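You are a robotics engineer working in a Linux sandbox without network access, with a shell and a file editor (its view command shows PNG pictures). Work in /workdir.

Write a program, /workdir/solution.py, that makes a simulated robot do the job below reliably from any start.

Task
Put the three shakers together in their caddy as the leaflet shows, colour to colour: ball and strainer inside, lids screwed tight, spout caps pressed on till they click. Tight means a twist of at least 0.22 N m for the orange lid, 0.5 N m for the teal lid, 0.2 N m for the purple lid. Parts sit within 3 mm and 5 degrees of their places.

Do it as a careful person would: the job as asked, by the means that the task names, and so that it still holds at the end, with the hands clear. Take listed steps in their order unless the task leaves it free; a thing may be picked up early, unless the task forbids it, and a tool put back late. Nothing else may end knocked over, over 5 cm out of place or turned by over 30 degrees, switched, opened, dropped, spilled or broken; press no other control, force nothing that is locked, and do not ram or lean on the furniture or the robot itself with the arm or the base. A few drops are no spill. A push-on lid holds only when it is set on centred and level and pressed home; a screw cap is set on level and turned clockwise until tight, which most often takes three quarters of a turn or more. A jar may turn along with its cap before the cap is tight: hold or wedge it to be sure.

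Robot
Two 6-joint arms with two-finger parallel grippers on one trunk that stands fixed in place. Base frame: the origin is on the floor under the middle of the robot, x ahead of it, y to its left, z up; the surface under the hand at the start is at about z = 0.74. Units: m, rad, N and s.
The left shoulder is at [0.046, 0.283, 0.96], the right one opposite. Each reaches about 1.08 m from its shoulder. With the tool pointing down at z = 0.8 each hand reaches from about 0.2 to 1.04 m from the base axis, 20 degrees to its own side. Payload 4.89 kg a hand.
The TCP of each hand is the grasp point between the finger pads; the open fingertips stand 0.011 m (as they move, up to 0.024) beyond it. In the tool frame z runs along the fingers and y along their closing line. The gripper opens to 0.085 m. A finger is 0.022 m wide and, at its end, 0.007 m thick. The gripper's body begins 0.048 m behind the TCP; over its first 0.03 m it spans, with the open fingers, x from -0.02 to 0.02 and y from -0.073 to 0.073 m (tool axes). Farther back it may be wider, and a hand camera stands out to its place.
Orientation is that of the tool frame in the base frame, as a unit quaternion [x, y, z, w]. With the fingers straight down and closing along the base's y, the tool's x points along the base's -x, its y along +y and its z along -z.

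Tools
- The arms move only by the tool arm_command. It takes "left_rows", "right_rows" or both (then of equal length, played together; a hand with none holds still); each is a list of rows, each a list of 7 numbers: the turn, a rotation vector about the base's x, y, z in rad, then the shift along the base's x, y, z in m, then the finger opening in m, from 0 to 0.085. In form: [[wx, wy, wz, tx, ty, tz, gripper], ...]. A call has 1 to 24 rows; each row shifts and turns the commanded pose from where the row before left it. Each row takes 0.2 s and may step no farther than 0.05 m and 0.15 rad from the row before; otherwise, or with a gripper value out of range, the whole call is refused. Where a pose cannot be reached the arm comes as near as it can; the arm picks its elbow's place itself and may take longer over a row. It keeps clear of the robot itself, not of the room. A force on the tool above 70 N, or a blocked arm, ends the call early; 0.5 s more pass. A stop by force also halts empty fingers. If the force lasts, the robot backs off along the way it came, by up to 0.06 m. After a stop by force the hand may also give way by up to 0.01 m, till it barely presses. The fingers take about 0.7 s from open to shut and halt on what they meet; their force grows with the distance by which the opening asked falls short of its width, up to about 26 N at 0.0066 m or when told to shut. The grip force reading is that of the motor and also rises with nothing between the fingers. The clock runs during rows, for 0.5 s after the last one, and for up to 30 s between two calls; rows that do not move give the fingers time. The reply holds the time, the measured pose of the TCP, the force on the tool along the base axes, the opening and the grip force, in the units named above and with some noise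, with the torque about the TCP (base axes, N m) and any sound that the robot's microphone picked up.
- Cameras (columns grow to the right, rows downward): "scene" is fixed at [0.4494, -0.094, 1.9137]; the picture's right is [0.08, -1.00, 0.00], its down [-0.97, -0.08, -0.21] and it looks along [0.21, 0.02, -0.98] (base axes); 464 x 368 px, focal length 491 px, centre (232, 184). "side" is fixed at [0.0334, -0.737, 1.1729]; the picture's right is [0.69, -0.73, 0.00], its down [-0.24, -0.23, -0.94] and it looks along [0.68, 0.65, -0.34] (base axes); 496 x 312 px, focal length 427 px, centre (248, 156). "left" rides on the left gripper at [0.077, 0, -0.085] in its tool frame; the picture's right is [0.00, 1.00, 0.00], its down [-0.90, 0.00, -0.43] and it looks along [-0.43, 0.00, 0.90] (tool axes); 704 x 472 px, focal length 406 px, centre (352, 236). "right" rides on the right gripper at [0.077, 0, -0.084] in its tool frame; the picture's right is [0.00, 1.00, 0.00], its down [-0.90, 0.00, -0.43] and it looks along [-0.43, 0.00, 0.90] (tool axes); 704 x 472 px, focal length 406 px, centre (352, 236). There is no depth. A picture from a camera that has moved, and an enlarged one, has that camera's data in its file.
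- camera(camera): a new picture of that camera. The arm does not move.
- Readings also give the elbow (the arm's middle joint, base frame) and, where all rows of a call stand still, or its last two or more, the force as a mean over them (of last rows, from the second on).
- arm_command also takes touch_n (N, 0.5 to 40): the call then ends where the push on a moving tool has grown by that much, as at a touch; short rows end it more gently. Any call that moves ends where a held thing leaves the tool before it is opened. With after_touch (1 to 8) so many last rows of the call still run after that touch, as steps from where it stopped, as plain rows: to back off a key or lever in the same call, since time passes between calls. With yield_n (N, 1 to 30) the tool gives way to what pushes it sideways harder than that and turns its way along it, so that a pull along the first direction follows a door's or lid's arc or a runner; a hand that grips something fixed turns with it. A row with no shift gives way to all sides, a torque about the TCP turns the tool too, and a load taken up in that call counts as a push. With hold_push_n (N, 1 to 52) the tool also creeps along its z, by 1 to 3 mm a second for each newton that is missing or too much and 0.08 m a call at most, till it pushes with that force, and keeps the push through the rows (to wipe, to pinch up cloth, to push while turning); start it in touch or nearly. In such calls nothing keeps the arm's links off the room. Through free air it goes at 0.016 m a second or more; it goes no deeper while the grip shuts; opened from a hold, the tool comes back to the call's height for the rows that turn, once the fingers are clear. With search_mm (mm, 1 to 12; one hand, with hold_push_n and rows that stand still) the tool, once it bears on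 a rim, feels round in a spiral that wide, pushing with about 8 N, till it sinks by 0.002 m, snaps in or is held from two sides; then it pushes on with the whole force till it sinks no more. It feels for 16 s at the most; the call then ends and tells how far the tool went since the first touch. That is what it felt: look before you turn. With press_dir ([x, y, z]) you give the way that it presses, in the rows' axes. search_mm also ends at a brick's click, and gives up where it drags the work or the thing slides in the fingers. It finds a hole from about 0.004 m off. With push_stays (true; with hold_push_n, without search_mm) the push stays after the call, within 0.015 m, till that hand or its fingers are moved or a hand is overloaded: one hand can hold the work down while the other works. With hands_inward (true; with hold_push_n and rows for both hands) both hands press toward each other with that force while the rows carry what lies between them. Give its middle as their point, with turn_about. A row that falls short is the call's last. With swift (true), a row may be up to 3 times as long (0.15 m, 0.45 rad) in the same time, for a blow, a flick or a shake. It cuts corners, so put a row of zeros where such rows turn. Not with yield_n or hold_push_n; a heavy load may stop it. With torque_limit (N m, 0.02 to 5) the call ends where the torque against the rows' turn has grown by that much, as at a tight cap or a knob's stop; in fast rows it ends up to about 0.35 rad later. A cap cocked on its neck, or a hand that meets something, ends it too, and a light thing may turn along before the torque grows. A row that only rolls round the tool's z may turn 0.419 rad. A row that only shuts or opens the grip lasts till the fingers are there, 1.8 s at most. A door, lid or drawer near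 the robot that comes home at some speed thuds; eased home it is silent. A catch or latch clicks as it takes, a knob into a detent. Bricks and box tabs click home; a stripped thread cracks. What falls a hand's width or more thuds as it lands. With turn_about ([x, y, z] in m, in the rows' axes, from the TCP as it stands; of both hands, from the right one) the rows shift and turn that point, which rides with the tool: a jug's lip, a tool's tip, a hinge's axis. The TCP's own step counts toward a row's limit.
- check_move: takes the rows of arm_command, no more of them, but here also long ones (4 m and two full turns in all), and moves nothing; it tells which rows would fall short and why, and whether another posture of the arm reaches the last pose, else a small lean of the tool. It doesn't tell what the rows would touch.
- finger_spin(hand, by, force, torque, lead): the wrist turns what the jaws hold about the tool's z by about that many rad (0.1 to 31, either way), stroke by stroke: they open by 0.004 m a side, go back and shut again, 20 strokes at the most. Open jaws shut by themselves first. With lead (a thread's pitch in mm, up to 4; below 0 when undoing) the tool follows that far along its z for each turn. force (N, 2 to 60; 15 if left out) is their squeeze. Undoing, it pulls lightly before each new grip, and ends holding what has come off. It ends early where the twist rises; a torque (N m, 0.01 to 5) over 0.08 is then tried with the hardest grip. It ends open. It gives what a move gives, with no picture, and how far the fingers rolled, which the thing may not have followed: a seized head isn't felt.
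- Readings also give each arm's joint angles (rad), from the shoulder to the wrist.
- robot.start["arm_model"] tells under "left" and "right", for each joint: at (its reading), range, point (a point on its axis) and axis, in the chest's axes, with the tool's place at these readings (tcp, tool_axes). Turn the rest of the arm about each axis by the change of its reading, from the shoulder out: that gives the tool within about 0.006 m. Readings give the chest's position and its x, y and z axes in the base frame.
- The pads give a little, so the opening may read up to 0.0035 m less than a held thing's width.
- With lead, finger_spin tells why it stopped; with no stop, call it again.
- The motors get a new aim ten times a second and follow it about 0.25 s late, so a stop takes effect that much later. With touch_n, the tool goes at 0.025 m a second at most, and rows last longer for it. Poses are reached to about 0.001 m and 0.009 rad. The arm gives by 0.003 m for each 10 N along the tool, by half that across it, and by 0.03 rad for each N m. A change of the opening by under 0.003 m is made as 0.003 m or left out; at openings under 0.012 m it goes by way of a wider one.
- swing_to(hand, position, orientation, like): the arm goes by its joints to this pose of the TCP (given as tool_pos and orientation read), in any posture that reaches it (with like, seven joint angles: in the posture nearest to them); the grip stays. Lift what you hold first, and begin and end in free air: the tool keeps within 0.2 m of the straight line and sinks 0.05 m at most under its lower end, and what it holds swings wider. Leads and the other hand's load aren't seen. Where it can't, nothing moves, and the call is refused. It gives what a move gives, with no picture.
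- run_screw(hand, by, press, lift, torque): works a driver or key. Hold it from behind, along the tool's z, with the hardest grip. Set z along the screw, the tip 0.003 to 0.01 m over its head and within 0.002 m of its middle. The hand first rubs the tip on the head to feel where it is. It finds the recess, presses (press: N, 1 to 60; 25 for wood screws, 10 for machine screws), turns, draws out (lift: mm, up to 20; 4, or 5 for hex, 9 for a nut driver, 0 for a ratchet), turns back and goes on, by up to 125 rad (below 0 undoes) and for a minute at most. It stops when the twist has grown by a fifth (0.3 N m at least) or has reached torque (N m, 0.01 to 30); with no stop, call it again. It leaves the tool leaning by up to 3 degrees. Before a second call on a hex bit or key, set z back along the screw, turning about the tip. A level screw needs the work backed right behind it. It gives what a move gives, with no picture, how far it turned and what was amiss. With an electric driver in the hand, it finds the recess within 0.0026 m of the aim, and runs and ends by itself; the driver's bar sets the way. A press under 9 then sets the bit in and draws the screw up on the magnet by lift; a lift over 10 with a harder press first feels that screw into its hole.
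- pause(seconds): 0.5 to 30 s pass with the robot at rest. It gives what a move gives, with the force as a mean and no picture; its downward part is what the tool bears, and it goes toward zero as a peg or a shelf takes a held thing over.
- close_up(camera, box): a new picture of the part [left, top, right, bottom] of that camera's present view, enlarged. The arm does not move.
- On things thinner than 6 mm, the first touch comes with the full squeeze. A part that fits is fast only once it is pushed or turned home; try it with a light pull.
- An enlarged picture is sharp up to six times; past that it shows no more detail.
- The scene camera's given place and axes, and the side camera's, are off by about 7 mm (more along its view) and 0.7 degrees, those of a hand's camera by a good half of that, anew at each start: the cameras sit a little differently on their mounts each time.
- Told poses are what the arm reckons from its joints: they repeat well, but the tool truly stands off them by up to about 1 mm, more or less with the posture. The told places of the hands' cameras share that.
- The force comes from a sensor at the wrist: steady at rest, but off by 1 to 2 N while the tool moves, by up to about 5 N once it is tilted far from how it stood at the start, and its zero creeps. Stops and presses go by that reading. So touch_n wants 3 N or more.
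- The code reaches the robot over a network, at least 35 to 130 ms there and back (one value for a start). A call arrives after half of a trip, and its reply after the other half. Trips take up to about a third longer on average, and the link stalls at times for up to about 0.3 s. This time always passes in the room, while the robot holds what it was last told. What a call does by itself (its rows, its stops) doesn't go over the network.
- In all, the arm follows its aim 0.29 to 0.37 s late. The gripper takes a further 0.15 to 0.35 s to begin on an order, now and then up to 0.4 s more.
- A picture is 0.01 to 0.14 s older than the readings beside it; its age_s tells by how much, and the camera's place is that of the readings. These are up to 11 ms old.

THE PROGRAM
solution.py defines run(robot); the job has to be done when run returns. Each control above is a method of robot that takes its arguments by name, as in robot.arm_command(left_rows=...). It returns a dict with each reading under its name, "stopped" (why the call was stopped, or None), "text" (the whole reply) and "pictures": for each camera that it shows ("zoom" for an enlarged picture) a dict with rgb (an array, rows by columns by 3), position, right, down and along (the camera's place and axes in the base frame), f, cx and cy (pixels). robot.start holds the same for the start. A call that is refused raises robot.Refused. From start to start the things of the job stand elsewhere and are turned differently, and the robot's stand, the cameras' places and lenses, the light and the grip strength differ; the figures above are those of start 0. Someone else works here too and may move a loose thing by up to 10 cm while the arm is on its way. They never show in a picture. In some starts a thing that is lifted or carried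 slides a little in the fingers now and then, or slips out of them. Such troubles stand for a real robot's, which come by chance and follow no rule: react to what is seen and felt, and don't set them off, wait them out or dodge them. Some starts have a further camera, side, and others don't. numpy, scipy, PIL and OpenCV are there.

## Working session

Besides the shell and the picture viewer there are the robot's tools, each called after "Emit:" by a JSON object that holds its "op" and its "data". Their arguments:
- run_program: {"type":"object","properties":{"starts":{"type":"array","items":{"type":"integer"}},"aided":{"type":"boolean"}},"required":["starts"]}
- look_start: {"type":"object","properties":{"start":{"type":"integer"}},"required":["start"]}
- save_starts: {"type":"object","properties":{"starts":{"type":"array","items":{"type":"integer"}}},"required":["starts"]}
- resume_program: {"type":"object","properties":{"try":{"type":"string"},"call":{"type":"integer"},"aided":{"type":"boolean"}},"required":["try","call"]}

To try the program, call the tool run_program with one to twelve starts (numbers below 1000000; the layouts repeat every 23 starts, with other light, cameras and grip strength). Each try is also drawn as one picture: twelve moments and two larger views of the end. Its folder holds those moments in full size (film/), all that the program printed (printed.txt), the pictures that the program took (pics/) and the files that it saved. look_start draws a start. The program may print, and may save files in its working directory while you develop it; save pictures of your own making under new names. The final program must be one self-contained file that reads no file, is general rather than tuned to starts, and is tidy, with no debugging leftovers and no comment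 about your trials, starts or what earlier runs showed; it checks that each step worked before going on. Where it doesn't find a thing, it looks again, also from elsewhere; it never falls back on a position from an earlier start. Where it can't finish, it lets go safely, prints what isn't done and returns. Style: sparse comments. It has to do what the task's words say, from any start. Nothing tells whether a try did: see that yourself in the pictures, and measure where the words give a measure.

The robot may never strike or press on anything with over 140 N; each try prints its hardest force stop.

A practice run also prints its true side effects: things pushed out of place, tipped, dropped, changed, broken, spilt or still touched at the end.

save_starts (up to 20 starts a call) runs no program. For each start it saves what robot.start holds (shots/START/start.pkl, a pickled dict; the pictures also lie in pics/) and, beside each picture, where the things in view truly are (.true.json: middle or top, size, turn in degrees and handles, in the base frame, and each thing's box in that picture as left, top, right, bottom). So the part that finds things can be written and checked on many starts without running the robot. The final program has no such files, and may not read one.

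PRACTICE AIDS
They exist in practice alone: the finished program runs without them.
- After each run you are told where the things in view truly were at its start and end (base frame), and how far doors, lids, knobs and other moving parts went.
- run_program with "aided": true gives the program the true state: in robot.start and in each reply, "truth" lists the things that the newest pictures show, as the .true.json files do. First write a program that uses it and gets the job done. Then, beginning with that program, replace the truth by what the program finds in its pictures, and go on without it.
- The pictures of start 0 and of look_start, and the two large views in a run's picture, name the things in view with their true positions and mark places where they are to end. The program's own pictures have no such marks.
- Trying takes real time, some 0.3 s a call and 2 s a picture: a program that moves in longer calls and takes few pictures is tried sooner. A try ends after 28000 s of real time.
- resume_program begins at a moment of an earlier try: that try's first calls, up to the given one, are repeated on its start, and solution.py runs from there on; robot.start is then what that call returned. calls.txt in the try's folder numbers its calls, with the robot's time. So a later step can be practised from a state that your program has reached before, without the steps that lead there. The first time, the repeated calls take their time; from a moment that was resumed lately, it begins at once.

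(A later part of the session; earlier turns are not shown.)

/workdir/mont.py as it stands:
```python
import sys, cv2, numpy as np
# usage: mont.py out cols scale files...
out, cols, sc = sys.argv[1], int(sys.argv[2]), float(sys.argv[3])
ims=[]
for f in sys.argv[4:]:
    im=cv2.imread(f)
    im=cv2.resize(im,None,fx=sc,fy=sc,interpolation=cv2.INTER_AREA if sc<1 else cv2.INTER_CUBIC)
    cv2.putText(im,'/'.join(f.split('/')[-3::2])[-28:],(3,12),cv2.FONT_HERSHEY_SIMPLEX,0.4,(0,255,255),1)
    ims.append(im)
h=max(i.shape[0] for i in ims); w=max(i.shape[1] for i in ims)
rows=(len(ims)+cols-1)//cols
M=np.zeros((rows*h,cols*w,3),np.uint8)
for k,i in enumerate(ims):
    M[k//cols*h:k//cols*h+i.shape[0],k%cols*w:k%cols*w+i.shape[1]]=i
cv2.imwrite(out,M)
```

View /workdir/tmp/a.png

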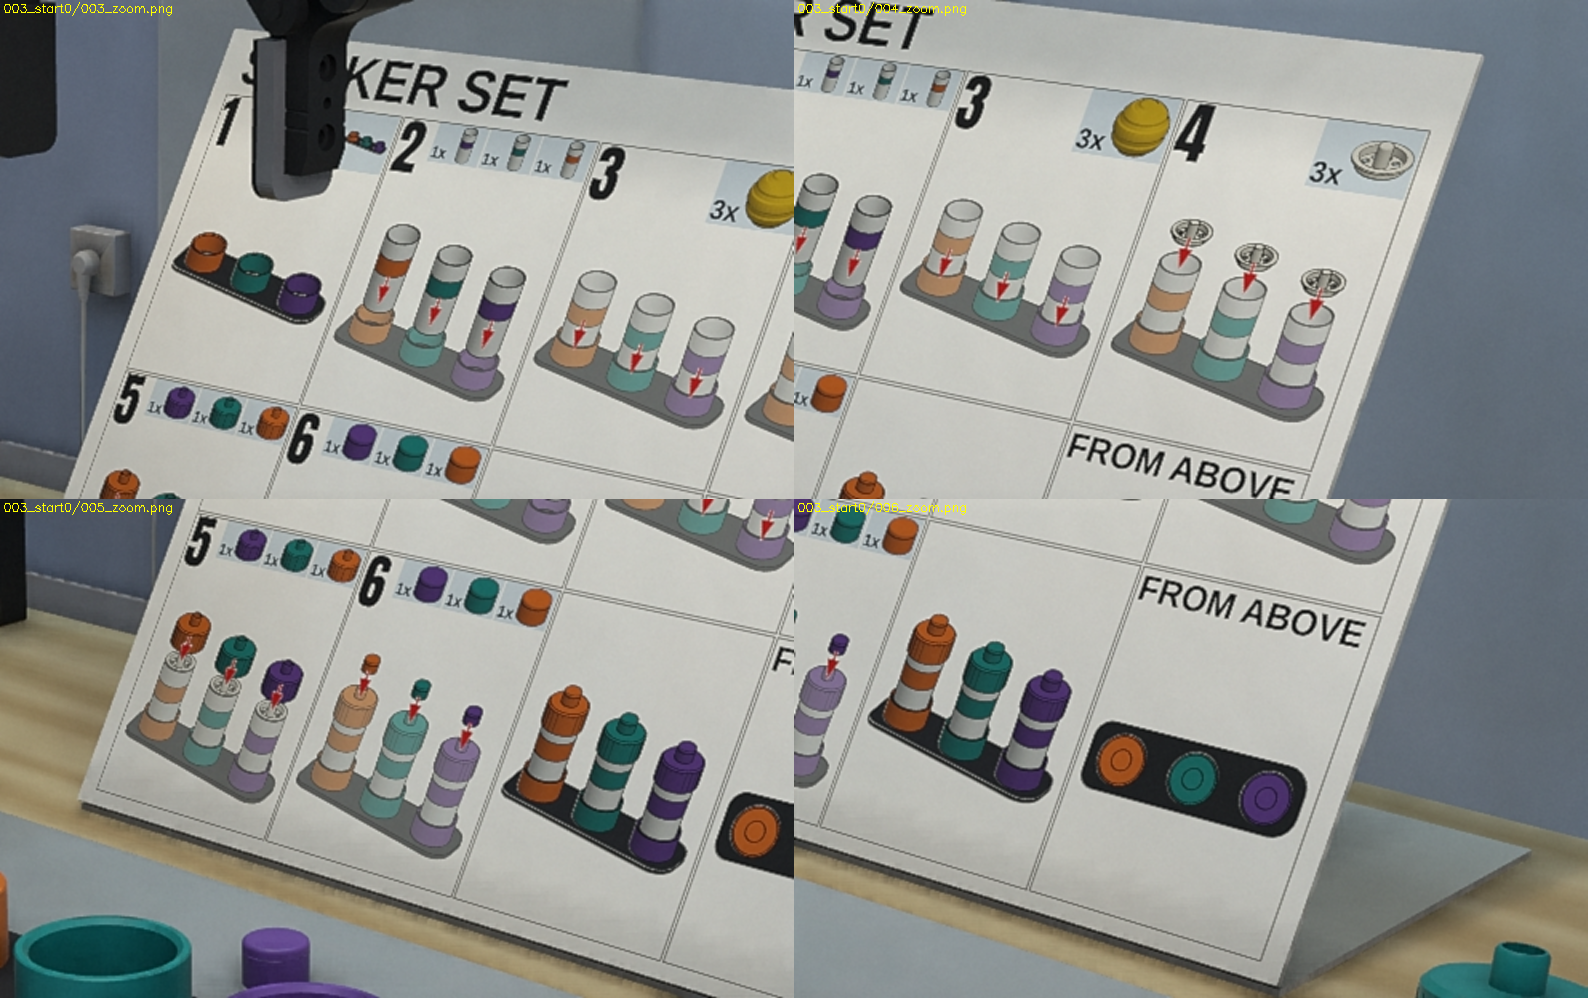

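View /workdir/tmp/b.png

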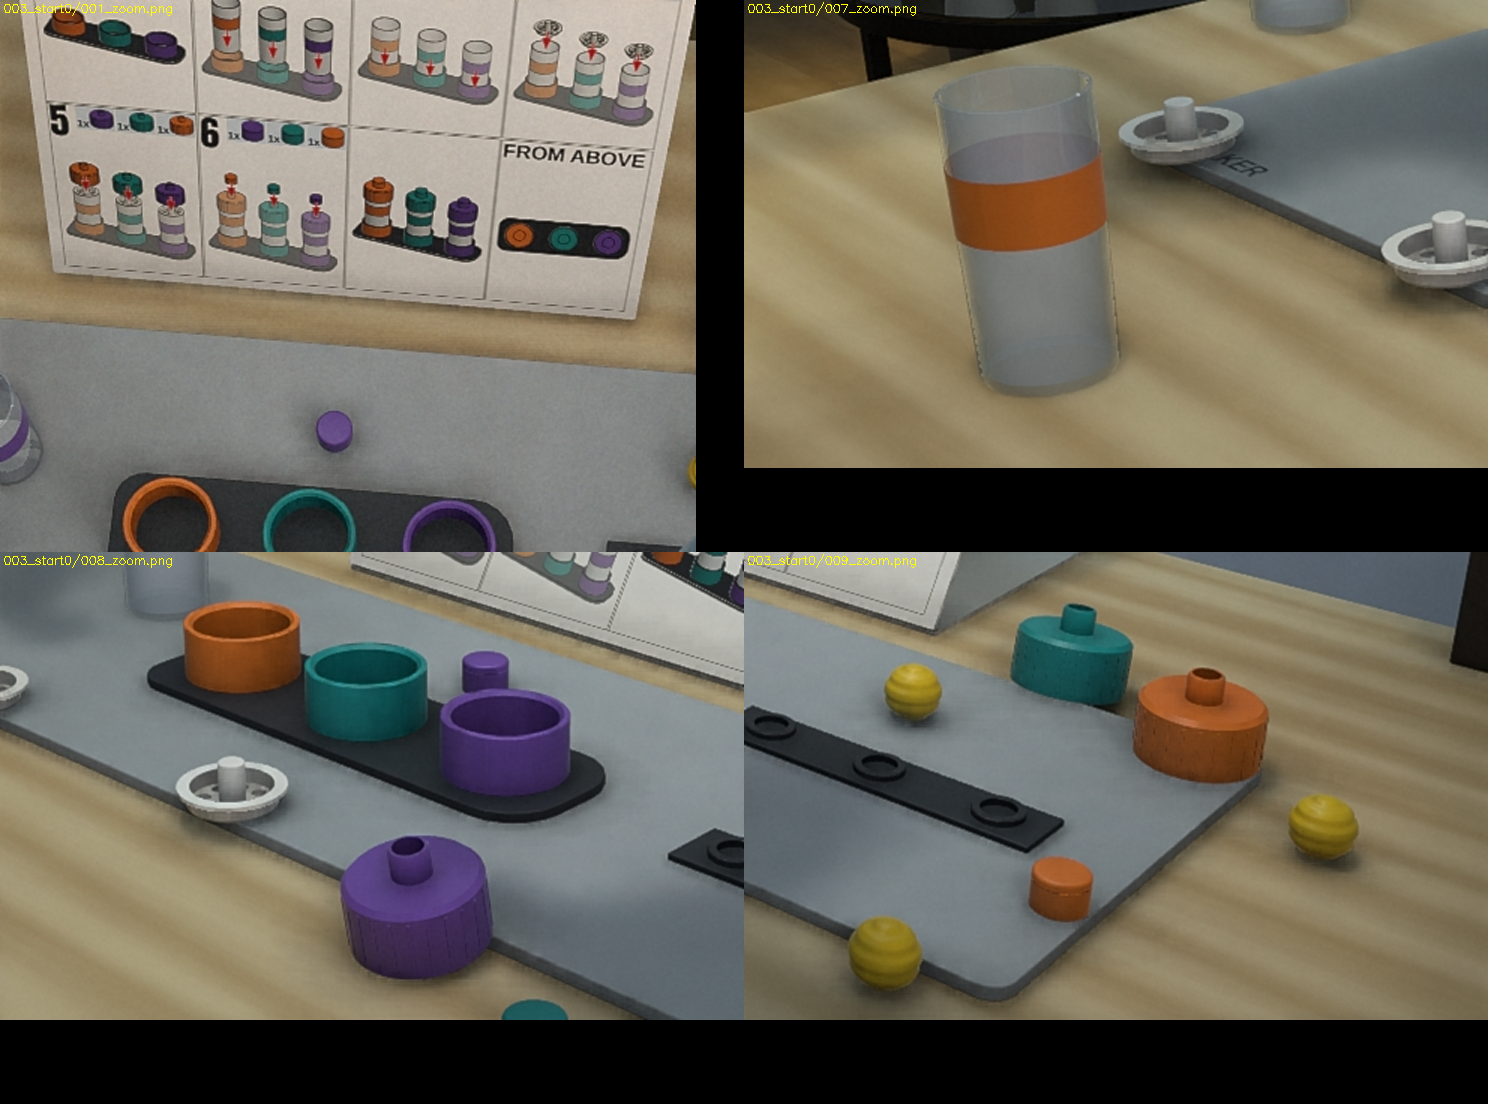

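View /workdir/tmp/c.png

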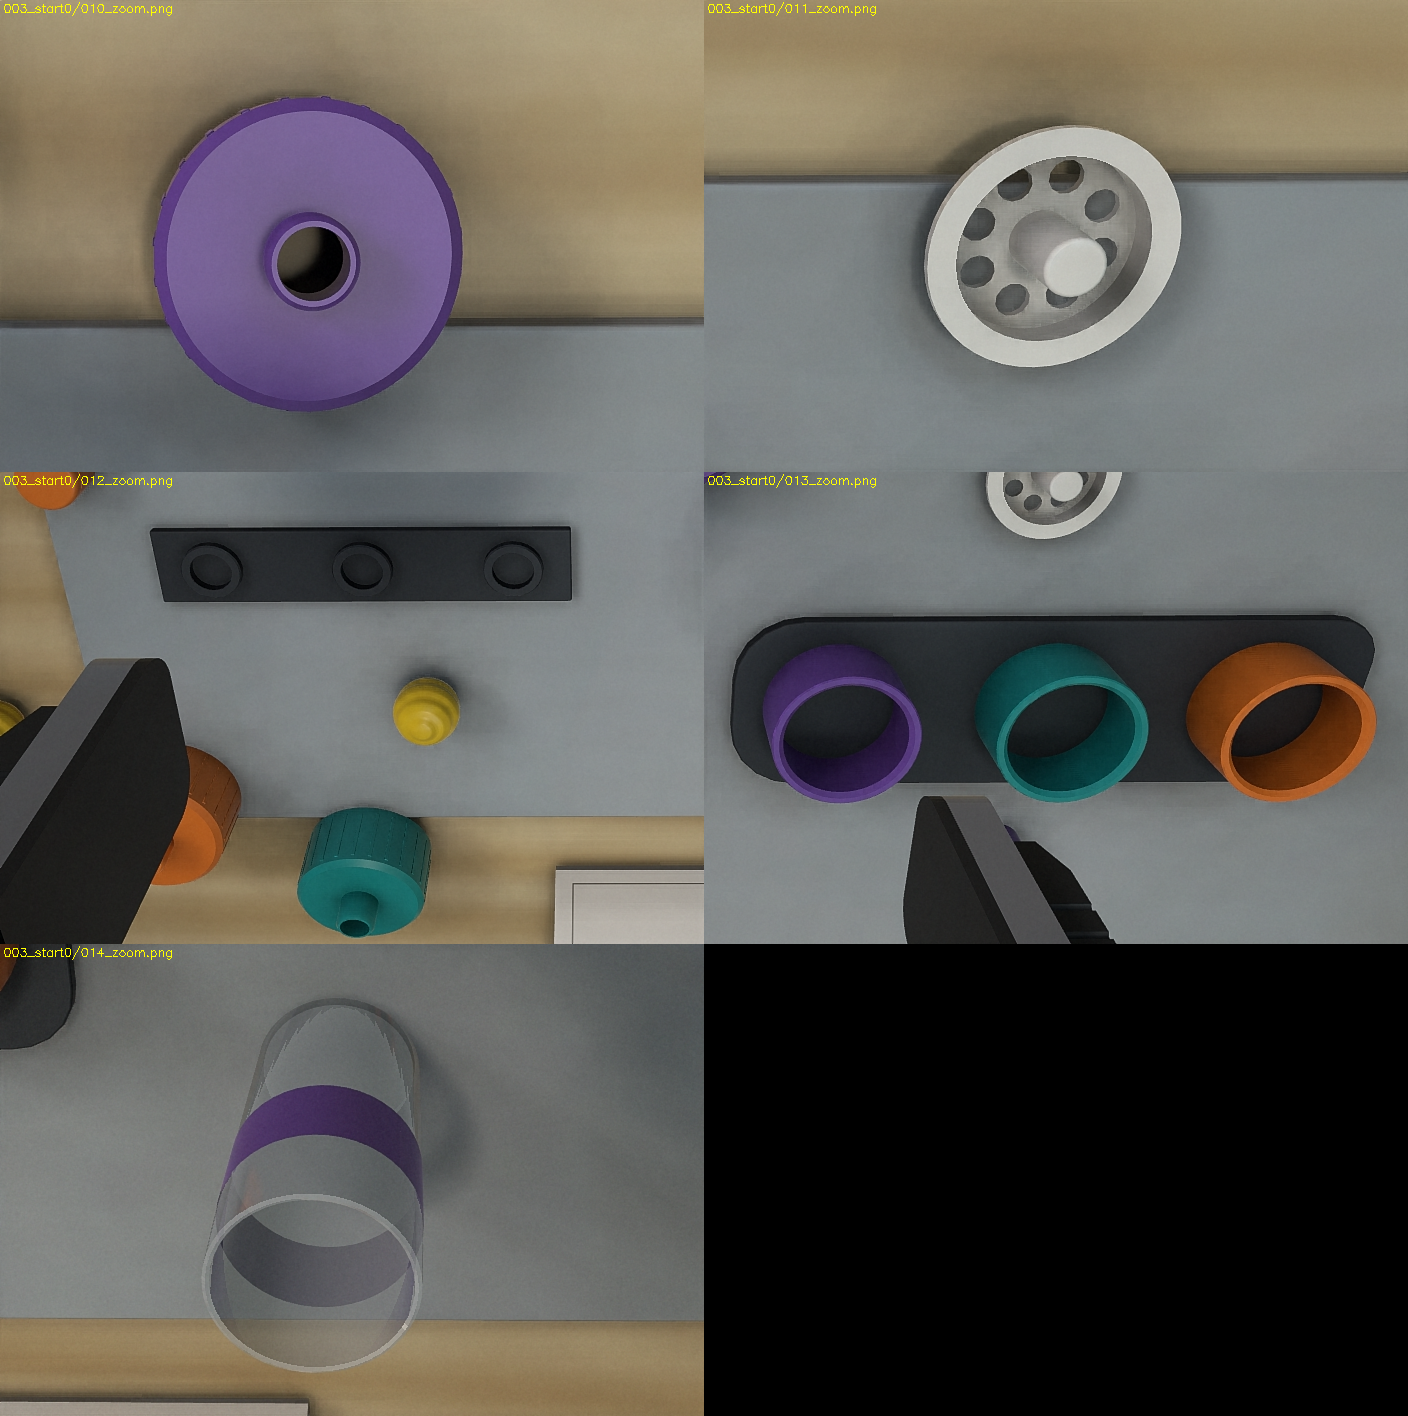

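```bash
cd /workdir; python3 mont.py tmp/a.png 4 1 $(for i in $(seq 0 11); do echo shots/$i/pics/000_scene.png; done); python3 mont.py tmp/b.png 4 1 $(for i in $(seq 12 22); do echo shots/$i/pics/000_scene.png; done)
python3 - <<'E'
import json,pickle
for i in range(23):
    t=json.load(open(f'shots/{i}/pics/000_scene.true.json'))['things']
    s=pickle.load(open(f'shots/{i}/start.pkl','rb'))
    print(i, 'L',s['left_tool_pos'],'R',s['right_tool_pos'], s['chest position'], len(t))
    t.sort(key=lambda x:x['name'].split()[-1]+x['name'])
    print('   '+'; '.join(f"{''.join(w[:2] for w in x['name'].split())} {x['centre'][0]:.2f},{x['centre'][1]:.2f},{x['foot_top_z'][0]:.3f}"+(f" T{x['tilt']}" if x['tilt'] else '')+(f" y{x['yaw']}" if 'caddy' in x['name'] else '') for x in t))
E
```

```text
0 L [0.6504, 0.2265, 1.0624] R [0.5903, -0.2211, 1.0603] [0.0001, -0.0001, 0.9599] 16
   miba 0.83,-0.50,0.740; miba 0.82,-0.29,0.748; miba 0.61,-0.41,0.740; shca 0.74,-0.02,0.748 y-90.0; orspca 0.70,-0.44,0.748; puspca 0.83,-0.03,0.748; tespca 0.58,-0.28,0.740; orshcu 0.48,0.20,0.740; pushcu 0.80,0.20,0.748; teshcu 0.79,0.51,0.740; orli 0.88,-0.42,0.748; puli 0.60,-0.19,0.738 T10; teli 0.92,-0.33,0.739 T9; whst 0.64,-0.04,0.748; whst 0.63,0.36,0.748; whst 0.63,0.16,0.748
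1 L [0.5864, 0.3391, 1.0746] R [0.6239, -0.2141, 1.0435] [-0.0, 0.0, 0.9601] 16
   miba 0.74,-0.37,0.748; miba 0.62,-0.43,0.740; miba 0.54,-0.15,0.748; shca 0.65,0.03,0.748 y-90.0; orspca 0.52,-0.41,0.740 T22; puspca 0.43,-0.26,0.740; tespca 0.79,-0.33,0.748; orshcu 0.44,0.37,0.734 T89; pushcu 0.49,0.10,0.740; teshcu 0.54,0.51,0.740; orli 0.93,-0.31,0.740; puli 0.72,-0.22,0.748; teli 0.40,-0.13,0.740; whst 0.65,0.30,0.748; whst 0.51,0.20,0.736 T15; whst 0.90,0.34,0.740
2 L [0.5524, 0.0956, 1.077] R [0.5685, -0.4499, 1.0151] [0.0001, -0.0001, 0.9601] 16
   miba 0.52,-0.39,0.748; miba 0.71,-0.41,0.748; miba 0.63,-0.41,0.748; shca 0.58,-0.15,0.748 y-91.0; orspca 0.66,-0.23,0.748; puspca 0.54,-0.33,0.748; tespca 0.68,-0.34,0.748; orshcu 0.58,0.24,0.748; pushcu 0.66,0.09,0.748; teshcu 0.67,0.25,0.748; orli 0.66,-0.49,0.748; puli 0.49,-0.66,0.740; teli 0.77,-0.52,0.740; whst 0.53,0.05,0.748; whst 0.42,-0.03,0.740; whst 0.51,0.15,0.748
3 L [0.5294, 0.1841, 1.0492] R [0.5776, -0.2075, 1.0515] [0.0, -0.0001, 0.9601] 16
   miba 0.57,-0.42,0.748; miba 0.60,-0.53,0.740; miba 0.51,-0.42,0.740; shca 0.65,-0.07,0.748 y-90.0; orspca 0.60,-0.47,0.748; puspca 0.54,-0.12,0.748; tespca 0.54,-0.49,0.748; orshcu 0.86,0.28,0.740; pushcu 0.75,0.06,0.748; teshcu 0.71,0.33,0.748; orli 0.73,-0.50,0.748; puli 0.76,-0.36,0.748; teli 0.75,-0.27,0.748; whst 0.48,0.10,0.740; whst 0.54,-0.02,0.748; whst 0.58,0.35,0.748
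4 L [0.5435, 0.138, 1.061] R [0.5672, -0.3334, 1.0663] [0.0, 0.0, 0.9601] 16
   miba 0.68,-0.03,0.748; miba 0.58,-0.45,0.752 T1; miba 0.54,-0.25,0.748; shca 0.59,-0.07,0.748 y-90.0; orspca 0.76,-0.39,0.738 T23; puspca 0.60,-0.24,0.748; tespca 0.55,-0.35,0.748; orshcu 0.64,0.30,0.748; pushcu 0.66,0.12,0.748; teshcu 0.52,0.44,0.740; orli 0.73,-0.53,0.740 T8; puli 0.40,-0.26,0.740; teli 0.69,-0.28,0.748; whst 0.53,0.12,0.748; whst 0.48,-0.05,0.748; whst 0.53,0.31,0.748
5 L [0.571, 0.3023, 1.0911] R [0.6217, -0.1706, 1.0666] [0.0001, -0.0, 0.9601] 16
   miba 0.55,-0.14,0.740; miba 0.73,-0.12,0.738 T70; miba 0.84,-0.33,0.748; shca 0.69,0.03,0.748 y-90.0; orspca 0.84,-0.44,0.740; puspca 0.56,-0.35,0.738 T23; tespca 0.56,-0.31,0.739 T25; orshcu 0.50,0.12,0.734 T89; pushcu 0.71,0.44,0.748; teshcu 0.79,0.45,0.748; orli 0.67,-0.41,0.739 T11; puli 0.76,-0.32,0.748; teli 0.79,-0.17,0.748; whst 0.49,0.21,0.740; whst 0.65,0.25,0.748; whst 0.75,0.36,0.748
6 L [0.5311, 0.1791, 1.0569] R [0.6281, -0.2837, 1.0639] [-0.0001, -0.0001, 0.9599] 16
   miba 0.62,-0.20,0.748; miba 0.51,-0.16,0.748; miba 0.61,-0.47,0.740; shca 0.59,-0.02,0.748 y-90.0; orspca 0.43,-0.20,0.740; puspca 0.75,-0.30,0.739 T26; tespca 0.53,-0.47,0.735 T90; orshcu 0.77,0.24,0.738 T12; pushcu 0.69,0.07,0.748; teshcu 0.84,0.26,0.740; orli 0.68,-0.34,0.748; puli 0.88,-0.36,0.740; teli 0.80,-0.48,0.740; whst 0.61,0.41,0.734 T22; whst 0.47,0.22,0.738 T17; whst 0.65,0.23,0.748
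7 L [0.5203, 0.2085, 1.0788] R [0.6435, -0.3576, 1.0527] [0.0001, 0.0, 0.9599] 16
   miba 0.77,-0.56,0.740; miba 0.54,-0.62,0.733 T28; miba 0.66,-0.21,0.748; shca 0.58,-0.13,0.748 y-90.0; orspca 0.52,-0.39,0.748; puspca 0.46,-0.18,0.748; tespca 0.48,-0.44,0.748; orshcu 0.52,0.39,0.740; pushcu 0.56,0.16,0.748; teshcu 0.50,0.06,0.748; orli 0.61,-0.64,0.740; puli 0.49,-0.31,0.748; teli 0.67,-0.41,0.748; whst 0.87,0.16,0.740; whst 0.47,0.30,0.748; whst 0.45,0.14,0.738 T17
8 L [0.5132, 0.2256, 1.0822] R [0.7236, -0.2806, 0.9954] [-0.0001, -0.0, 0.9601] 16
   miba 0.58,-0.43,0.748; miba 0.79,-0.40,0.748; miba 0.54,-0.27,0.748; shca 0.64,-0.12,0.748 y-89.0; orspca 0.89,-0.53,0.740; puspca 0.72,-0.15,0.748; tespca 0.72,-0.42,0.748; orshcu 0.55,-0.12,0.748; pushcu 0.67,0.10,0.748; teshcu 0.82,0.24,0.740; orli 0.51,-0.43,0.740 T11; puli 0.58,-0.63,0.740; teli 0.74,-0.31,0.748; whst 0.50,0.21,0.738 T15; whst 0.44,-0.00,0.740; whst 0.71,0.29,0.748
9 L [0.5445, 0.2476, 1.0383] R [0.6263, -0.2771, 1.0189] [-0.0001, 0.0001, 0.9601] 16
   miba 0.44,-0.15,0.740; miba 0.49,0.06,0.748; miba 0.74,-0.10,0.740 T101; shca 0.59,0.03,0.748 y-90.0; orspca 0.57,-0.45,0.740; puspca 0.65,-0.32,0.748; tespca 0.71,-0.04,0.748; orshcu 0.51,0.54,0.740; pushcu 0.84,0.29,0.731 T89; teshcu 0.81,0.51,0.740; orli 0.68,-0.41,0.738 T13; puli 0.45,-0.07,0.740 T9; teli 0.72,-0.26,0.748; whst 0.86,0.40,0.740; whst 0.60,0.26,0.748; whst 0.51,0.25,0.748
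10 L [0.5434, 0.1353, 1.0538] R [0.5842, -0.3933, 1.0971] [0.0, 0.0, 0.96] 16
   miba 0.61,-0.49,0.747 T17; miba 0.48,-0.20,0.748; miba 0.76,-0.61,0.740; shca 0.59,-0.17,0.748 y-90.0; orspca 0.47,-0.60,0.738 T23; puspca 0.51,-0.65,0.740; tespca 0.67,-0.26,0.748; orshcu 0.39,-0.03,0.731 T89; pushcu 0.69,-0.02,0.748; teshcu 0.59,0.02,0.748; orli 0.46,-0.37,0.739 T11; puli 0.64,-0.62,0.738 T9; teli 0.46,-0.46,0.739 T10; whst 0.68,0.14,0.748; whst 0.68,0.27,0.737 T21; whst 0.49,0.13,0.748
11 L [0.6848, 0.3683, 0.9941] R [0.7022, -0.1974, 0.9891] [0.0, -0.0001, 0.9599] 16
   miba 0.60,-0.40,0.748; miba 0.62,-0.17,0.748; miba 0.81,-0.12,0.748; shca 0.69,-0.02,0.748 y-90.0; orspca 0.61,-0.11,0.748; puspca 0.45,-0.19,0.740; tespca 0.56,-0.23,0.735 T90; orshcu 0.73,0.26,0.748; pushcu 0.74,0.49,0.740; teshcu 0.79,0.34,0.748; orli 0.83,-0.45,0.738 T11; puli 0.68,-0.53,0.740; teli 0.79,-0.23,0.748; whst 0.57,0.08,0.736 T19; whst 0.66,0.35,0.748; whst 0.58,0.15,0.748
12 L [0.6261, 0.4029, 1.053] R [0.5564, -0.0681, 1.0579] [0.0, -0.0001, 0.96] 16
   miba 0.67,-0.53,0.740; miba 0.75,-0.24,0.748; miba 0.81,-0.46,0.740; shca 0.65,-0.07,0.748 y-90.0; orspca 0.71,-0.41,0.748; puspca 0.55,0.04,0.748; tespca 0.52,-0.45,0.738 T28; orshcu 0.62,0.17,0.748; pushcu 0.74,0.09,0.748; teshcu 0.61,0.29,0.748; orli 0.81,-0.33,0.739 T12; puli 0.74,-0.12,0.748; teli 0.39,-0.27,0.740; whst 0.68,0.45,0.740; whst 0.55,0.45,0.740; whst 0.86,0.26,0.740
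13 L [0.6017, 0.1073, 1.0229] R [0.4745, -0.3681, 1.0453] [-0.0002, 0.0001, 0.96] 16
   miba 0.68,-0.66,0.740; miba 0.69,-0.36,0.739 T67; miba 0.55,-0.59,0.748; shca 0.59,-0.17,0.748 y-90.0; orspca 0.67,-0.40,0.748; puspca 0.79,-0.47,0.740; tespca 0.50,-0.34,0.748; orshcu 0.49,0.26,0.748; pushcu 0.84,0.17,0.740; teshcu 0.69,0.31,0.740; orli 0.47,-0.59,0.738 T10; puli 0.50,-0.22,0.748; teli 0.88,-0.43,0.740; whst 0.58,0.22,0.748; whst 0.48,-0.06,0.748; whst 0.66,0.09,0.748
14 L [0.5271, 0.1902, 1.0298] R [0.5415, -0.3222, 1.0324] [-0.0001, 0.0001, 0.96] 16
   miba 0.49,-0.38,0.748; miba 0.44,-0.36,0.740; miba 0.49,-0.31,0.748; shca 0.59,-0.12,0.748 y-90.0; orspca 0.76,-0.43,0.738 T22; puspca 0.35,-0.22,0.740; tespca 0.55,-0.35,0.748; orshcu 0.48,-0.06,0.748; pushcu 0.43,0.36,0.740; teshcu 0.39,0.14,0.729 T89; orli 0.75,-0.55,0.740 T9; puli 0.49,-0.55,0.738 T11; teli 0.69,-0.31,0.748; whst 0.85,0.13,0.740; whst 0.70,-0.01,0.748; whst 0.63,0.32,0.735 T18
15 L [0.5761, 0.2596, 0.9978] R [0.5251, -0.1974, 1.0016] [0.0, -0.0001, 0.96] 16
   miba 0.66,-0.21,0.748; miba 0.53,-0.44,0.748; miba 0.81,-0.39,0.740; shca 0.65,-0.02,0.748 y-90.0; orspca 0.74,-0.12,0.748; puspca 0.87,-0.33,0.740; tespca 0.45,-0.17,0.740; orshcu 0.65,0.47,0.740; pushcu 0.53,0.02,0.748; teshcu 0.90,0.25,0.740; orli 0.66,-0.51,0.740; puli 0.53,-0.11,0.748; teli 0.58,-0.25,0.748; whst 0.51,0.14,0.737 T14; whst 0.54,0.28,0.748; whst 0.64,0.31,0.748
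16 L [0.6497, 0.1016, 0.997] R [0.6148, -0.3092, 1.0613] [-0.0, -0.0001, 0.9601] 16
   miba 0.62,-0.51,0.748; miba 0.68,-0.59,0.740; miba 0.75,-0.53,0.748; shca 0.65,-0.12,0.748 y-90.0; orspca 0.73,-0.41,0.748; puspca 0.56,-0.09,0.748; tespca 0.53,-0.51,0.748; orshcu 0.66,0.40,0.740; pushcu 0.64,0.08,0.748; teshcu 0.87,0.17,0.740; orli 0.81,-0.44,0.739 T12; puli 0.51,-0.36,0.738 T10; teli 0.72,-0.46,0.748; whst 0.54,-0.17,0.748; whst 0.57,0.24,0.748; whst 0.51,0.11,0.738 T15
17 L [0.6144, 0.1859, 1.0316] R [0.6996, -0.3321, 1.0023] [-0.0001, 0.0001, 0.96] 16
   miba 0.49,-0.07,0.748; miba 0.76,-0.47,0.740; miba 0.45,-0.27,0.740; shca 0.59,-0.07,0.748 y-90.0; orspca 0.38,-0.43,0.740; puspca 0.69,-0.45,0.748; tespca 0.47,-0.47,0.738 T28; orshcu 0.82,0.23,0.727 T89; pushcu 0.66,0.15,0.748; teshcu 0.73,0.29,0.748; orli 0.68,-0.36,0.748; puli 0.82,-0.39,0.740; teli 0.40,-0.19,0.740; whst 0.48,0.02,0.748; whst 0.33,0.05,0.740; whst 0.69,0.43,0.740
18 L [0.6619, 0.2421, 0.9925] R [0.5532, -0.2895, 1.0273] [0.0002, -0.0, 0.9599] 16
   miba 0.51,-0.29,0.740; miba 0.55,-0.17,0.748; miba 0.54,-0.37,0.748; shca 0.65,-0.02,0.748 y-90.0; orspca 0.81,-0.27,0.738 T23; puspca 0.43,-0.44,0.740; tespca 0.60,-0.40,0.748; orshcu 0.45,0.19,0.734 T89; pushcu 0.74,-0.11,0.748; teshcu 0.87,0.29,0.727 T89; orli 0.66,-0.54,0.740; puli 0.71,-0.28,0.748; teli 0.75,-0.41,0.748; whst 0.55,0.22,0.748; whst 0.71,0.33,0.748; whst 0.55,0.41,0.748
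19 L [0.6291, 0.2981, 0.9911] R [0.6651, -0.307, 1.0905] [-0.0003, -0.0001, 0.9602] 16
   miba 0.75,-0.30,0.739 T138; miba 0.56,-0.25,0.740; miba 0.58,-0.37,0.748; shca 0.69,-0.12,0.748 y-90.0; orspca 0.45,-0.25,0.740; puspca 0.61,-0.20,0.748; tespca 0.60,-0.14,0.748; orshcu 0.58,0.29,0.748; pushcu 0.78,-0.12,0.748; teshcu 0.75,0.28,0.748; orli 0.64,-0.56,0.739 T12; puli 0.85,-0.56,0.739 T9; teli 0.76,-0.39,0.748; whst 0.76,0.37,0.740; whst 0.86,0.18,0.737 T13; whst 0.58,0.11,0.748
20 L [0.6022, 0.1504, 1.0486] R [0.6129, -0.4561, 1.0799] [0.0, 0.0002, 0.9598] 16
   miba 0.59,-0.35,0.748; miba 0.70,-0.23,0.748; miba 0.60,-0.47,0.744 T37; shca 0.59,-0.17,0.748 y-90.0; orspca 0.37,-0.41,0.740; puspca 0.49,-0.25,0.748; tespca 0.70,-0.32,0.748; orshcu 0.52,0.07,0.748; pushcu 0.42,-0.02,0.740; teshcu 0.61,0.34,0.740; orli 0.74,-0.56,0.748; puli 0.69,-0.40,0.748; teli 0.45,-0.38,0.739 T9; whst 0.77,0.11,0.740; whst 0.47,-0.18,0.735 T19; whst 0.51,0.21,0.748
21 L [0.6319, 0.217, 1.0916] R [0.4991, -0.2551, 1.0965] [-0.0, -0.0, 0.9601] 16
   miba 0.50,-0.16,0.740; miba 0.56,-0.18,0.748; miba 0.76,-0.60,0.740; shca 0.65,-0.12,0.748 y-90.0; orspca 0.59,-0.58,0.740; puspca 0.48,-0.22,0.740; tespca 0.37,-0.51,0.740; orshcu 0.56,-0.05,0.748; pushcu 0.54,0.16,0.748; teshcu 0.89,0.12,0.732 T89; orli 0.50,-0.42,0.738 T10; puli 0.74,-0.37,0.748; teli 0.77,-0.52,0.748; whst 0.47,0.00,0.740; whst 0.95,0.26,0.726 T149; whst 0.71,0.25,0.748
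22 L [0.5509, 0.2257, 1.0527] R [0.6597, -0.3384, 1.0733] [-0.0, -0.0, 0.96] 16
   miba 0.46,-0.44,0.740; miba 0.46,-0.34,0.740; miba 0.60,-0.57,0.740; shca 0.59,-0.12,0.748 y-90.0; orspca 0.65,-0.35,0.748; puspca 0.39,-0.21,0.740; tespca 0.51,-0.53,0.748; orshcu 0.81,0.20,0.740; pushcu 0.51,0.36,0.740; teshcu 0.69,0.31,0.748; orli 0.71,-0.58,0.739 T8; puli 0.51,-0.18,0.748; teli 0.80,-0.42,0.740; whst 0.52,0.07,0.748; whst 0.46,0.17,0.737 T14; whst 0.63,0.41,0.740
```

View /workdir/tmp/a.png

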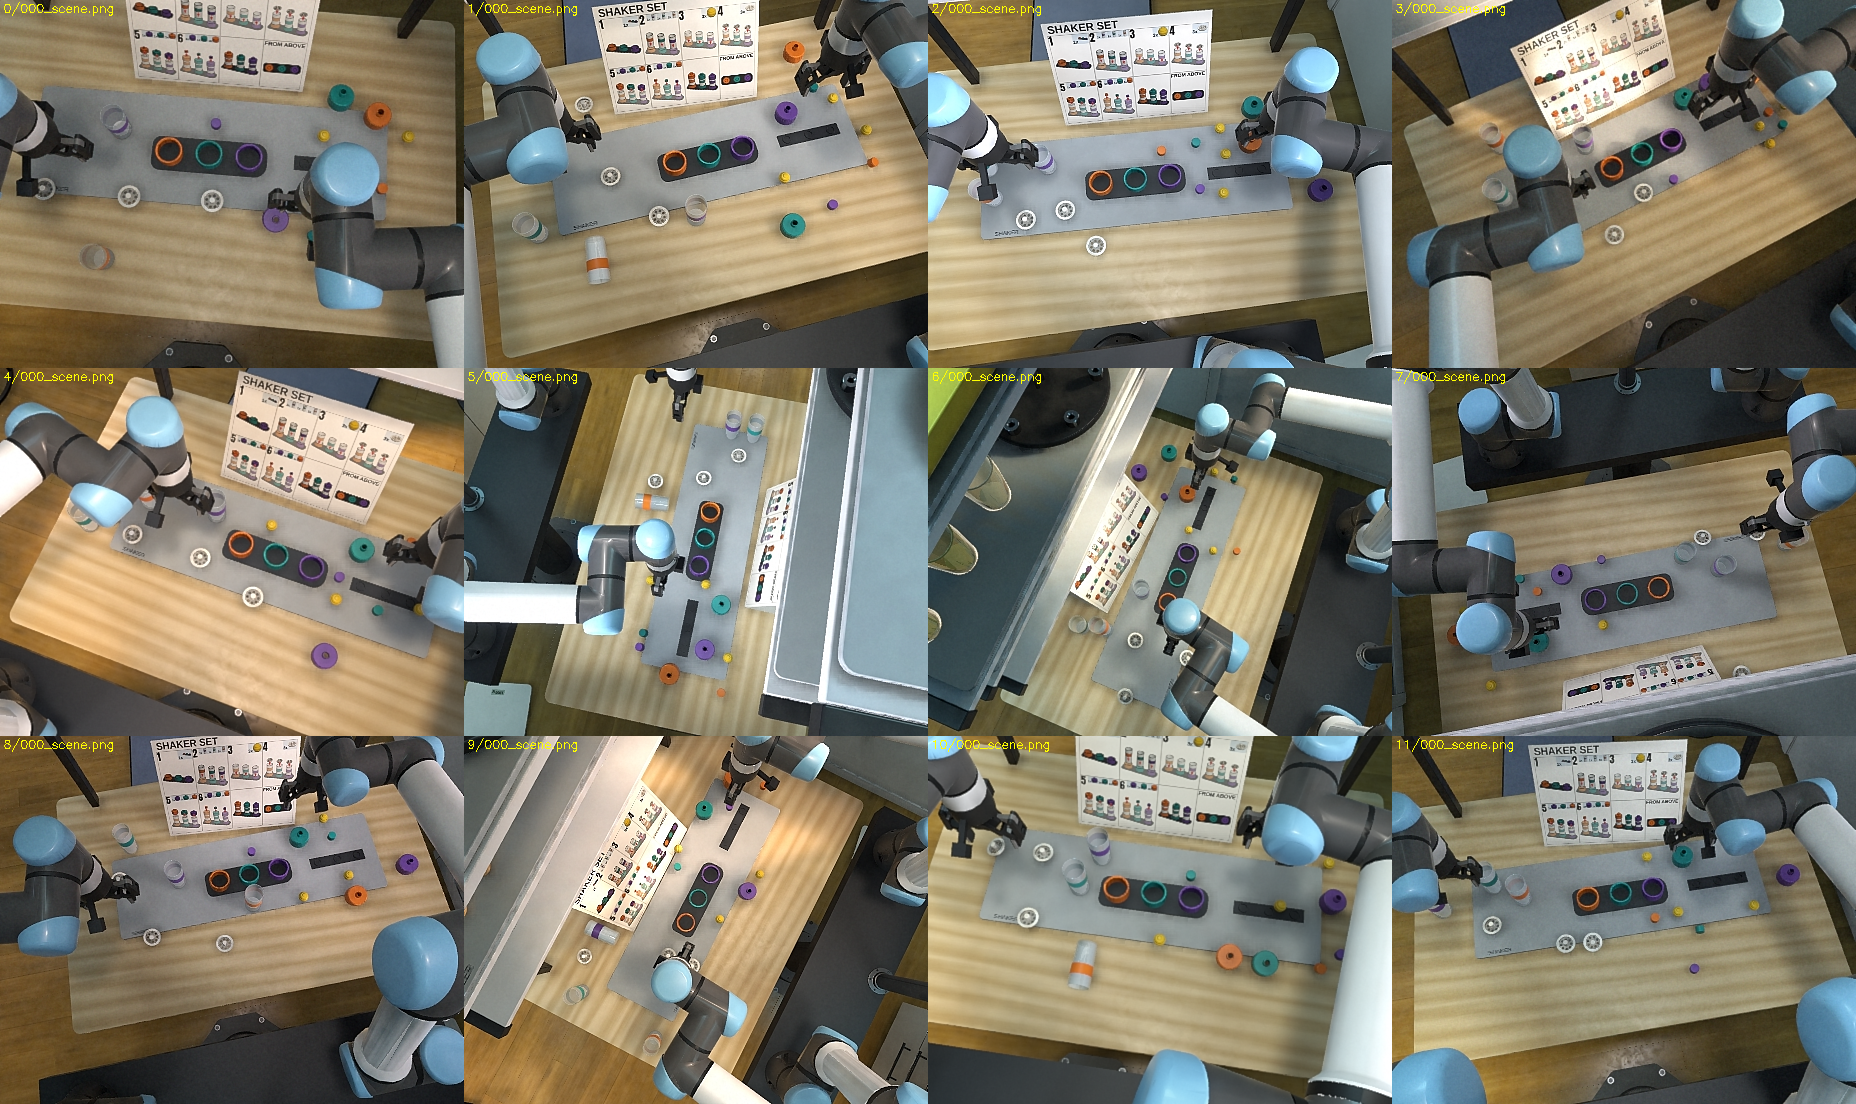

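View /workdir/tmp/b.png

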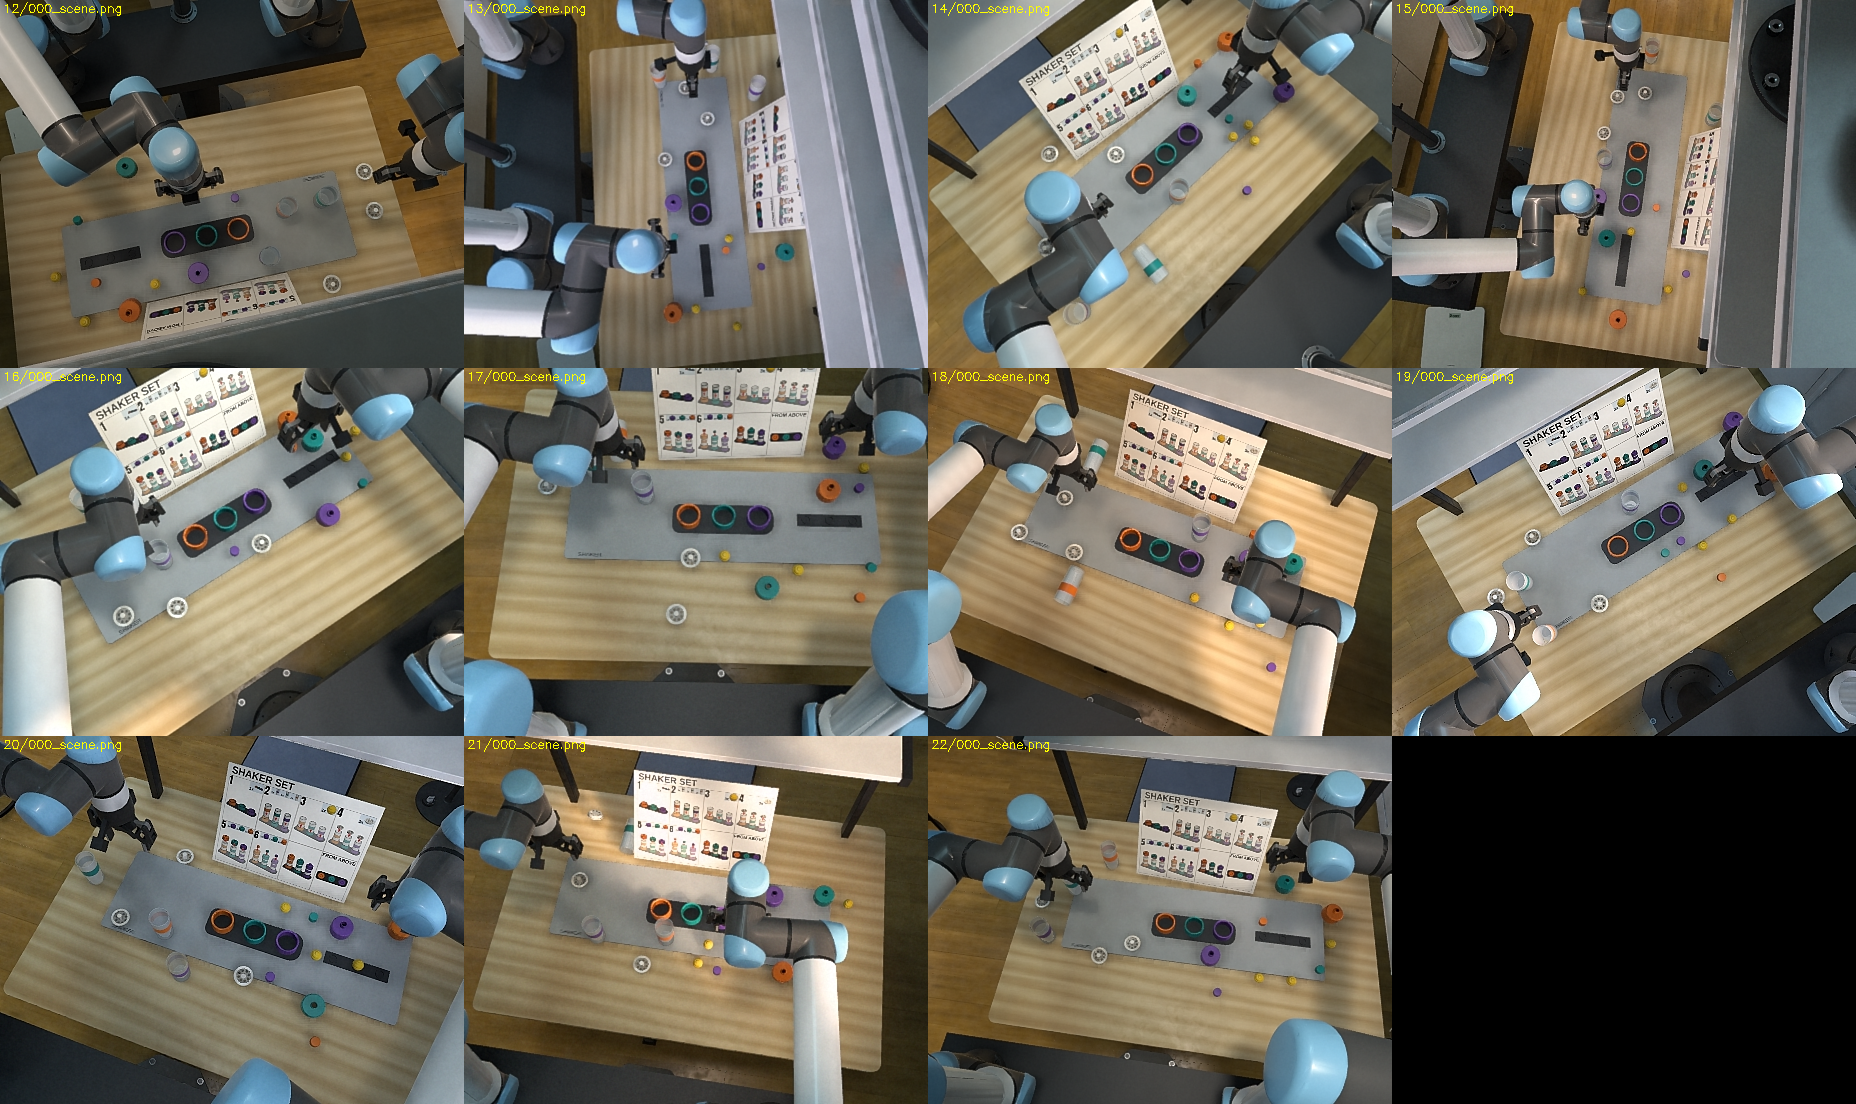

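```bash
cd /workdir; cat > base_exp.py <<'E'
import time, pickle, os
import numpy as np
from scipy.spatial.transform import Rotation as Rot
np.set_printoptions(precision=4, suppress=True, linewidth=200)
def down(yaw=0., lean=0., az=0.):
    R = Rot.from_euler('z', yaw).as_matrix() @ np.diag([-1., 1, -1])
    return Rot.from_rotvec(lean*np.array([-np.sin(az), np.cos(az), 0])).as_matrix() @ R
class B:
    def __init__(s, robot):
        s.r = robot; s.last = dict(robot.start); s.g = {h: min(.085, robot.start[h+'_gripper_width']) for h in ('left', 'right')}; s.log = []; s.t0 = time.time()
    def pose(s, h):
        return np.array(s.last[h+'_tool_pos']), Rot.from_quat(s.last[h+'_orientation']).as_matrix()
    def call(s, name, **k):
        t = time.time(); r = getattr(s.r, name)(**k)
        s.last.update(r); s.dt = time.time()-t
        return r
    def show(s, h, tag=''):
        l = s.last
        extra = [x for x in l['text'].split('\n') if not x.startswith(('t:', 'left_', 'right_', 'chest', 'left joints', 'right joints'))]
        print(f"{tag:14s} t={l['t']} real={s.dt:.1f} p={l[h+'_tool_pos']} q={l[h+'_orientation']} F={l[h+'_contact_force']} M={l[h+'_moment']} w={l[h+'_gripper_width']} gf={l[h+'_grip_force']} stop={l['stopped']} {extra}")
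    def move(s, h, p=None, R=None, g=None, step=.045, rstep=.14, tail=0, tag='', **k):
        p0, R0 = s.pose(h)
        p = p0 if p is None else np.array(p, float); R = R0 if R is None else R
        if g is not None: s.g[h] = g
        w = Rot.from_matrix(R @ R0.T).as_rotvec(); d = p-p0
        n = int(max(1, np.ceil(np.linalg.norm(d)/step), np.ceil(np.linalg.norm(w)/rstep)))
        rows = [[*(w/n), *(d/n), s.g[h]]]*n + [[0]*6+[s.g[h]]]*tail
        rows = [[float(x) for x in r] for r in rows]
        while rows:
            r = s.call('arm_command', **{h+'_rows': rows[:24]}, **k); rows = rows[24:]
            if r['stopped']: break
        s.show(h, tag or 'move')
        return r
    def grip(s, h, g, **k):
        s.g[h] = g
        r = s.call('arm_command', **{h+'_rows': [[0]*6+[g]]}, **k); s.show(h, 'grip'); return r
    def pic(s, cam, box=None, tag=''):
        r = s.call('close_up', camera=cam, box=[int(b) for b in box]) if box is not None else s.call('camera', camera=cam)
        p = list(r['pictures'].values())[0]
        s.log.append(dict(tag=tag, cam=cam, box=box, pic=p, truth=r.get('truth'), state={k: v for k, v in s.last.items() if k not in ('pictures', 'truth')}))
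        print('pic', len(s.log)-1, tag, cam, f'real={s.dt:.1f}', [k for k in r if k not in ('pictures',)][:5])
        return p
    def save(s):
        pickle.dump(s.log, open('log.pkl', 'wb')); print('real total', time.time()-s.t0)
    def truth(s, name):
        return [t for t in s.last['truth'] if t['name'] == name]
def proj(pic, X):
    d = np.array(X)-pic['position']; z = d @ pic['along']
    return np.array([pic['cx']+pic['f']*(d @ pic['right'])/z, pic['cy']+pic['f']*(d @ pic['down'])/z]), z
def look(target, dist, yaw=0., pitch=0.):
    # camera axis tilted by pitch from straight down, toward the heading yaw
    R = Rot.from_euler('z', yaw).as_matrix() @ Rot.from_euler('y', 0.443-pitch).as_matrix() @ np.diag([-1., 1, -1])
    along = R @ np.array([-0.4286, 0, 0.9035])
    return np.array(target)-dist*along-R @ np.array([.077, 0, -.085]), R
E
cp base_exp.py solution.py; cat >> solution.py <<'E'
def run(robot):
    b = B(robot)
    print(os.getcwd())
    C = np.array(b.truth('shaker caddy')[0]['centre'])
    b.move('left', [.45, .45, 1.1])
    h = 'right'
    for yaw, pitch, d in [(0, .44, .3), (0, 0, .45), (1.5, .44, .3), (0, .8, .33), (-1.5, .44, .3), (-2.6, .3, .33), (-1.2, 0.1, .33)]:
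        p, R = look(C, d, yaw, pitch)
        print('want', p, Rot.from_matrix(R).as_quat())
        b.move(h, p, R, tail=1); print(b.last[h+'_joint angles'])
        b.pic(h, tag='cal')
    b.move(h, [.5, -.4, 1.05], down())
    T = robot.start['truth']
    for name in ['teal lid', 'teal spout cap', 'mixing ball']:
        X = [t for t in T if t['name'] == name][0]['centre']
        for yaw, pitch, d in [(0, .2, .25), (-.6, 1., .25)]:
            b.move(h, *look(X, d, yaw, pitch), tail=1)
            b.pic(h, box=[352-88, 236-59, 352+88, 236+59], tag=name)
    b.move(h, [.45, -.45, 1.1], down())
    h = 'left'
    for yaw, pitch, d in [(0, .44, .3), (0, 0, .45), (-1.5, .44, .3), (0, .8, .33), (1.5, .44, .3), (0, 0.1, .33)]:
        b.move(h, *look(C, d, yaw, pitch), tail=1); print(b.last[h+'_joint angles'])
        b.pic(h, tag='cal')
    b.pic(h, box=[352-88, 236-59, 352+88, 236+59], tag='ring')
    for name in ['purple shaker cup', 'white strainer']:
        X = [t for t in T if t['name'] == name][0]['centre']
        for yaw, pitch, d in [(0, .2, .3), (-.6, 1., .3)]:
            b.move(h, *look(X, d, yaw, pitch), tail=1)
            w = 140 if 'cup' in name else 66
            b.pic(h, box=[352-w, 236-w*.67, 352+w, 236+w*.67], tag=name)
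    b.move(h, *look([.9, 0, .9], .6, 0, 1.2), tail=1)
    b.pic(h, tag='room')
    b.move(h, [.5, .2, 1.0], down())
    for g in (.085, .06, .03, .013, 0):
        b.grip(h, g); b.pic(h, tag='fingers')
    b.save()
E
```

```text
(no output)
```

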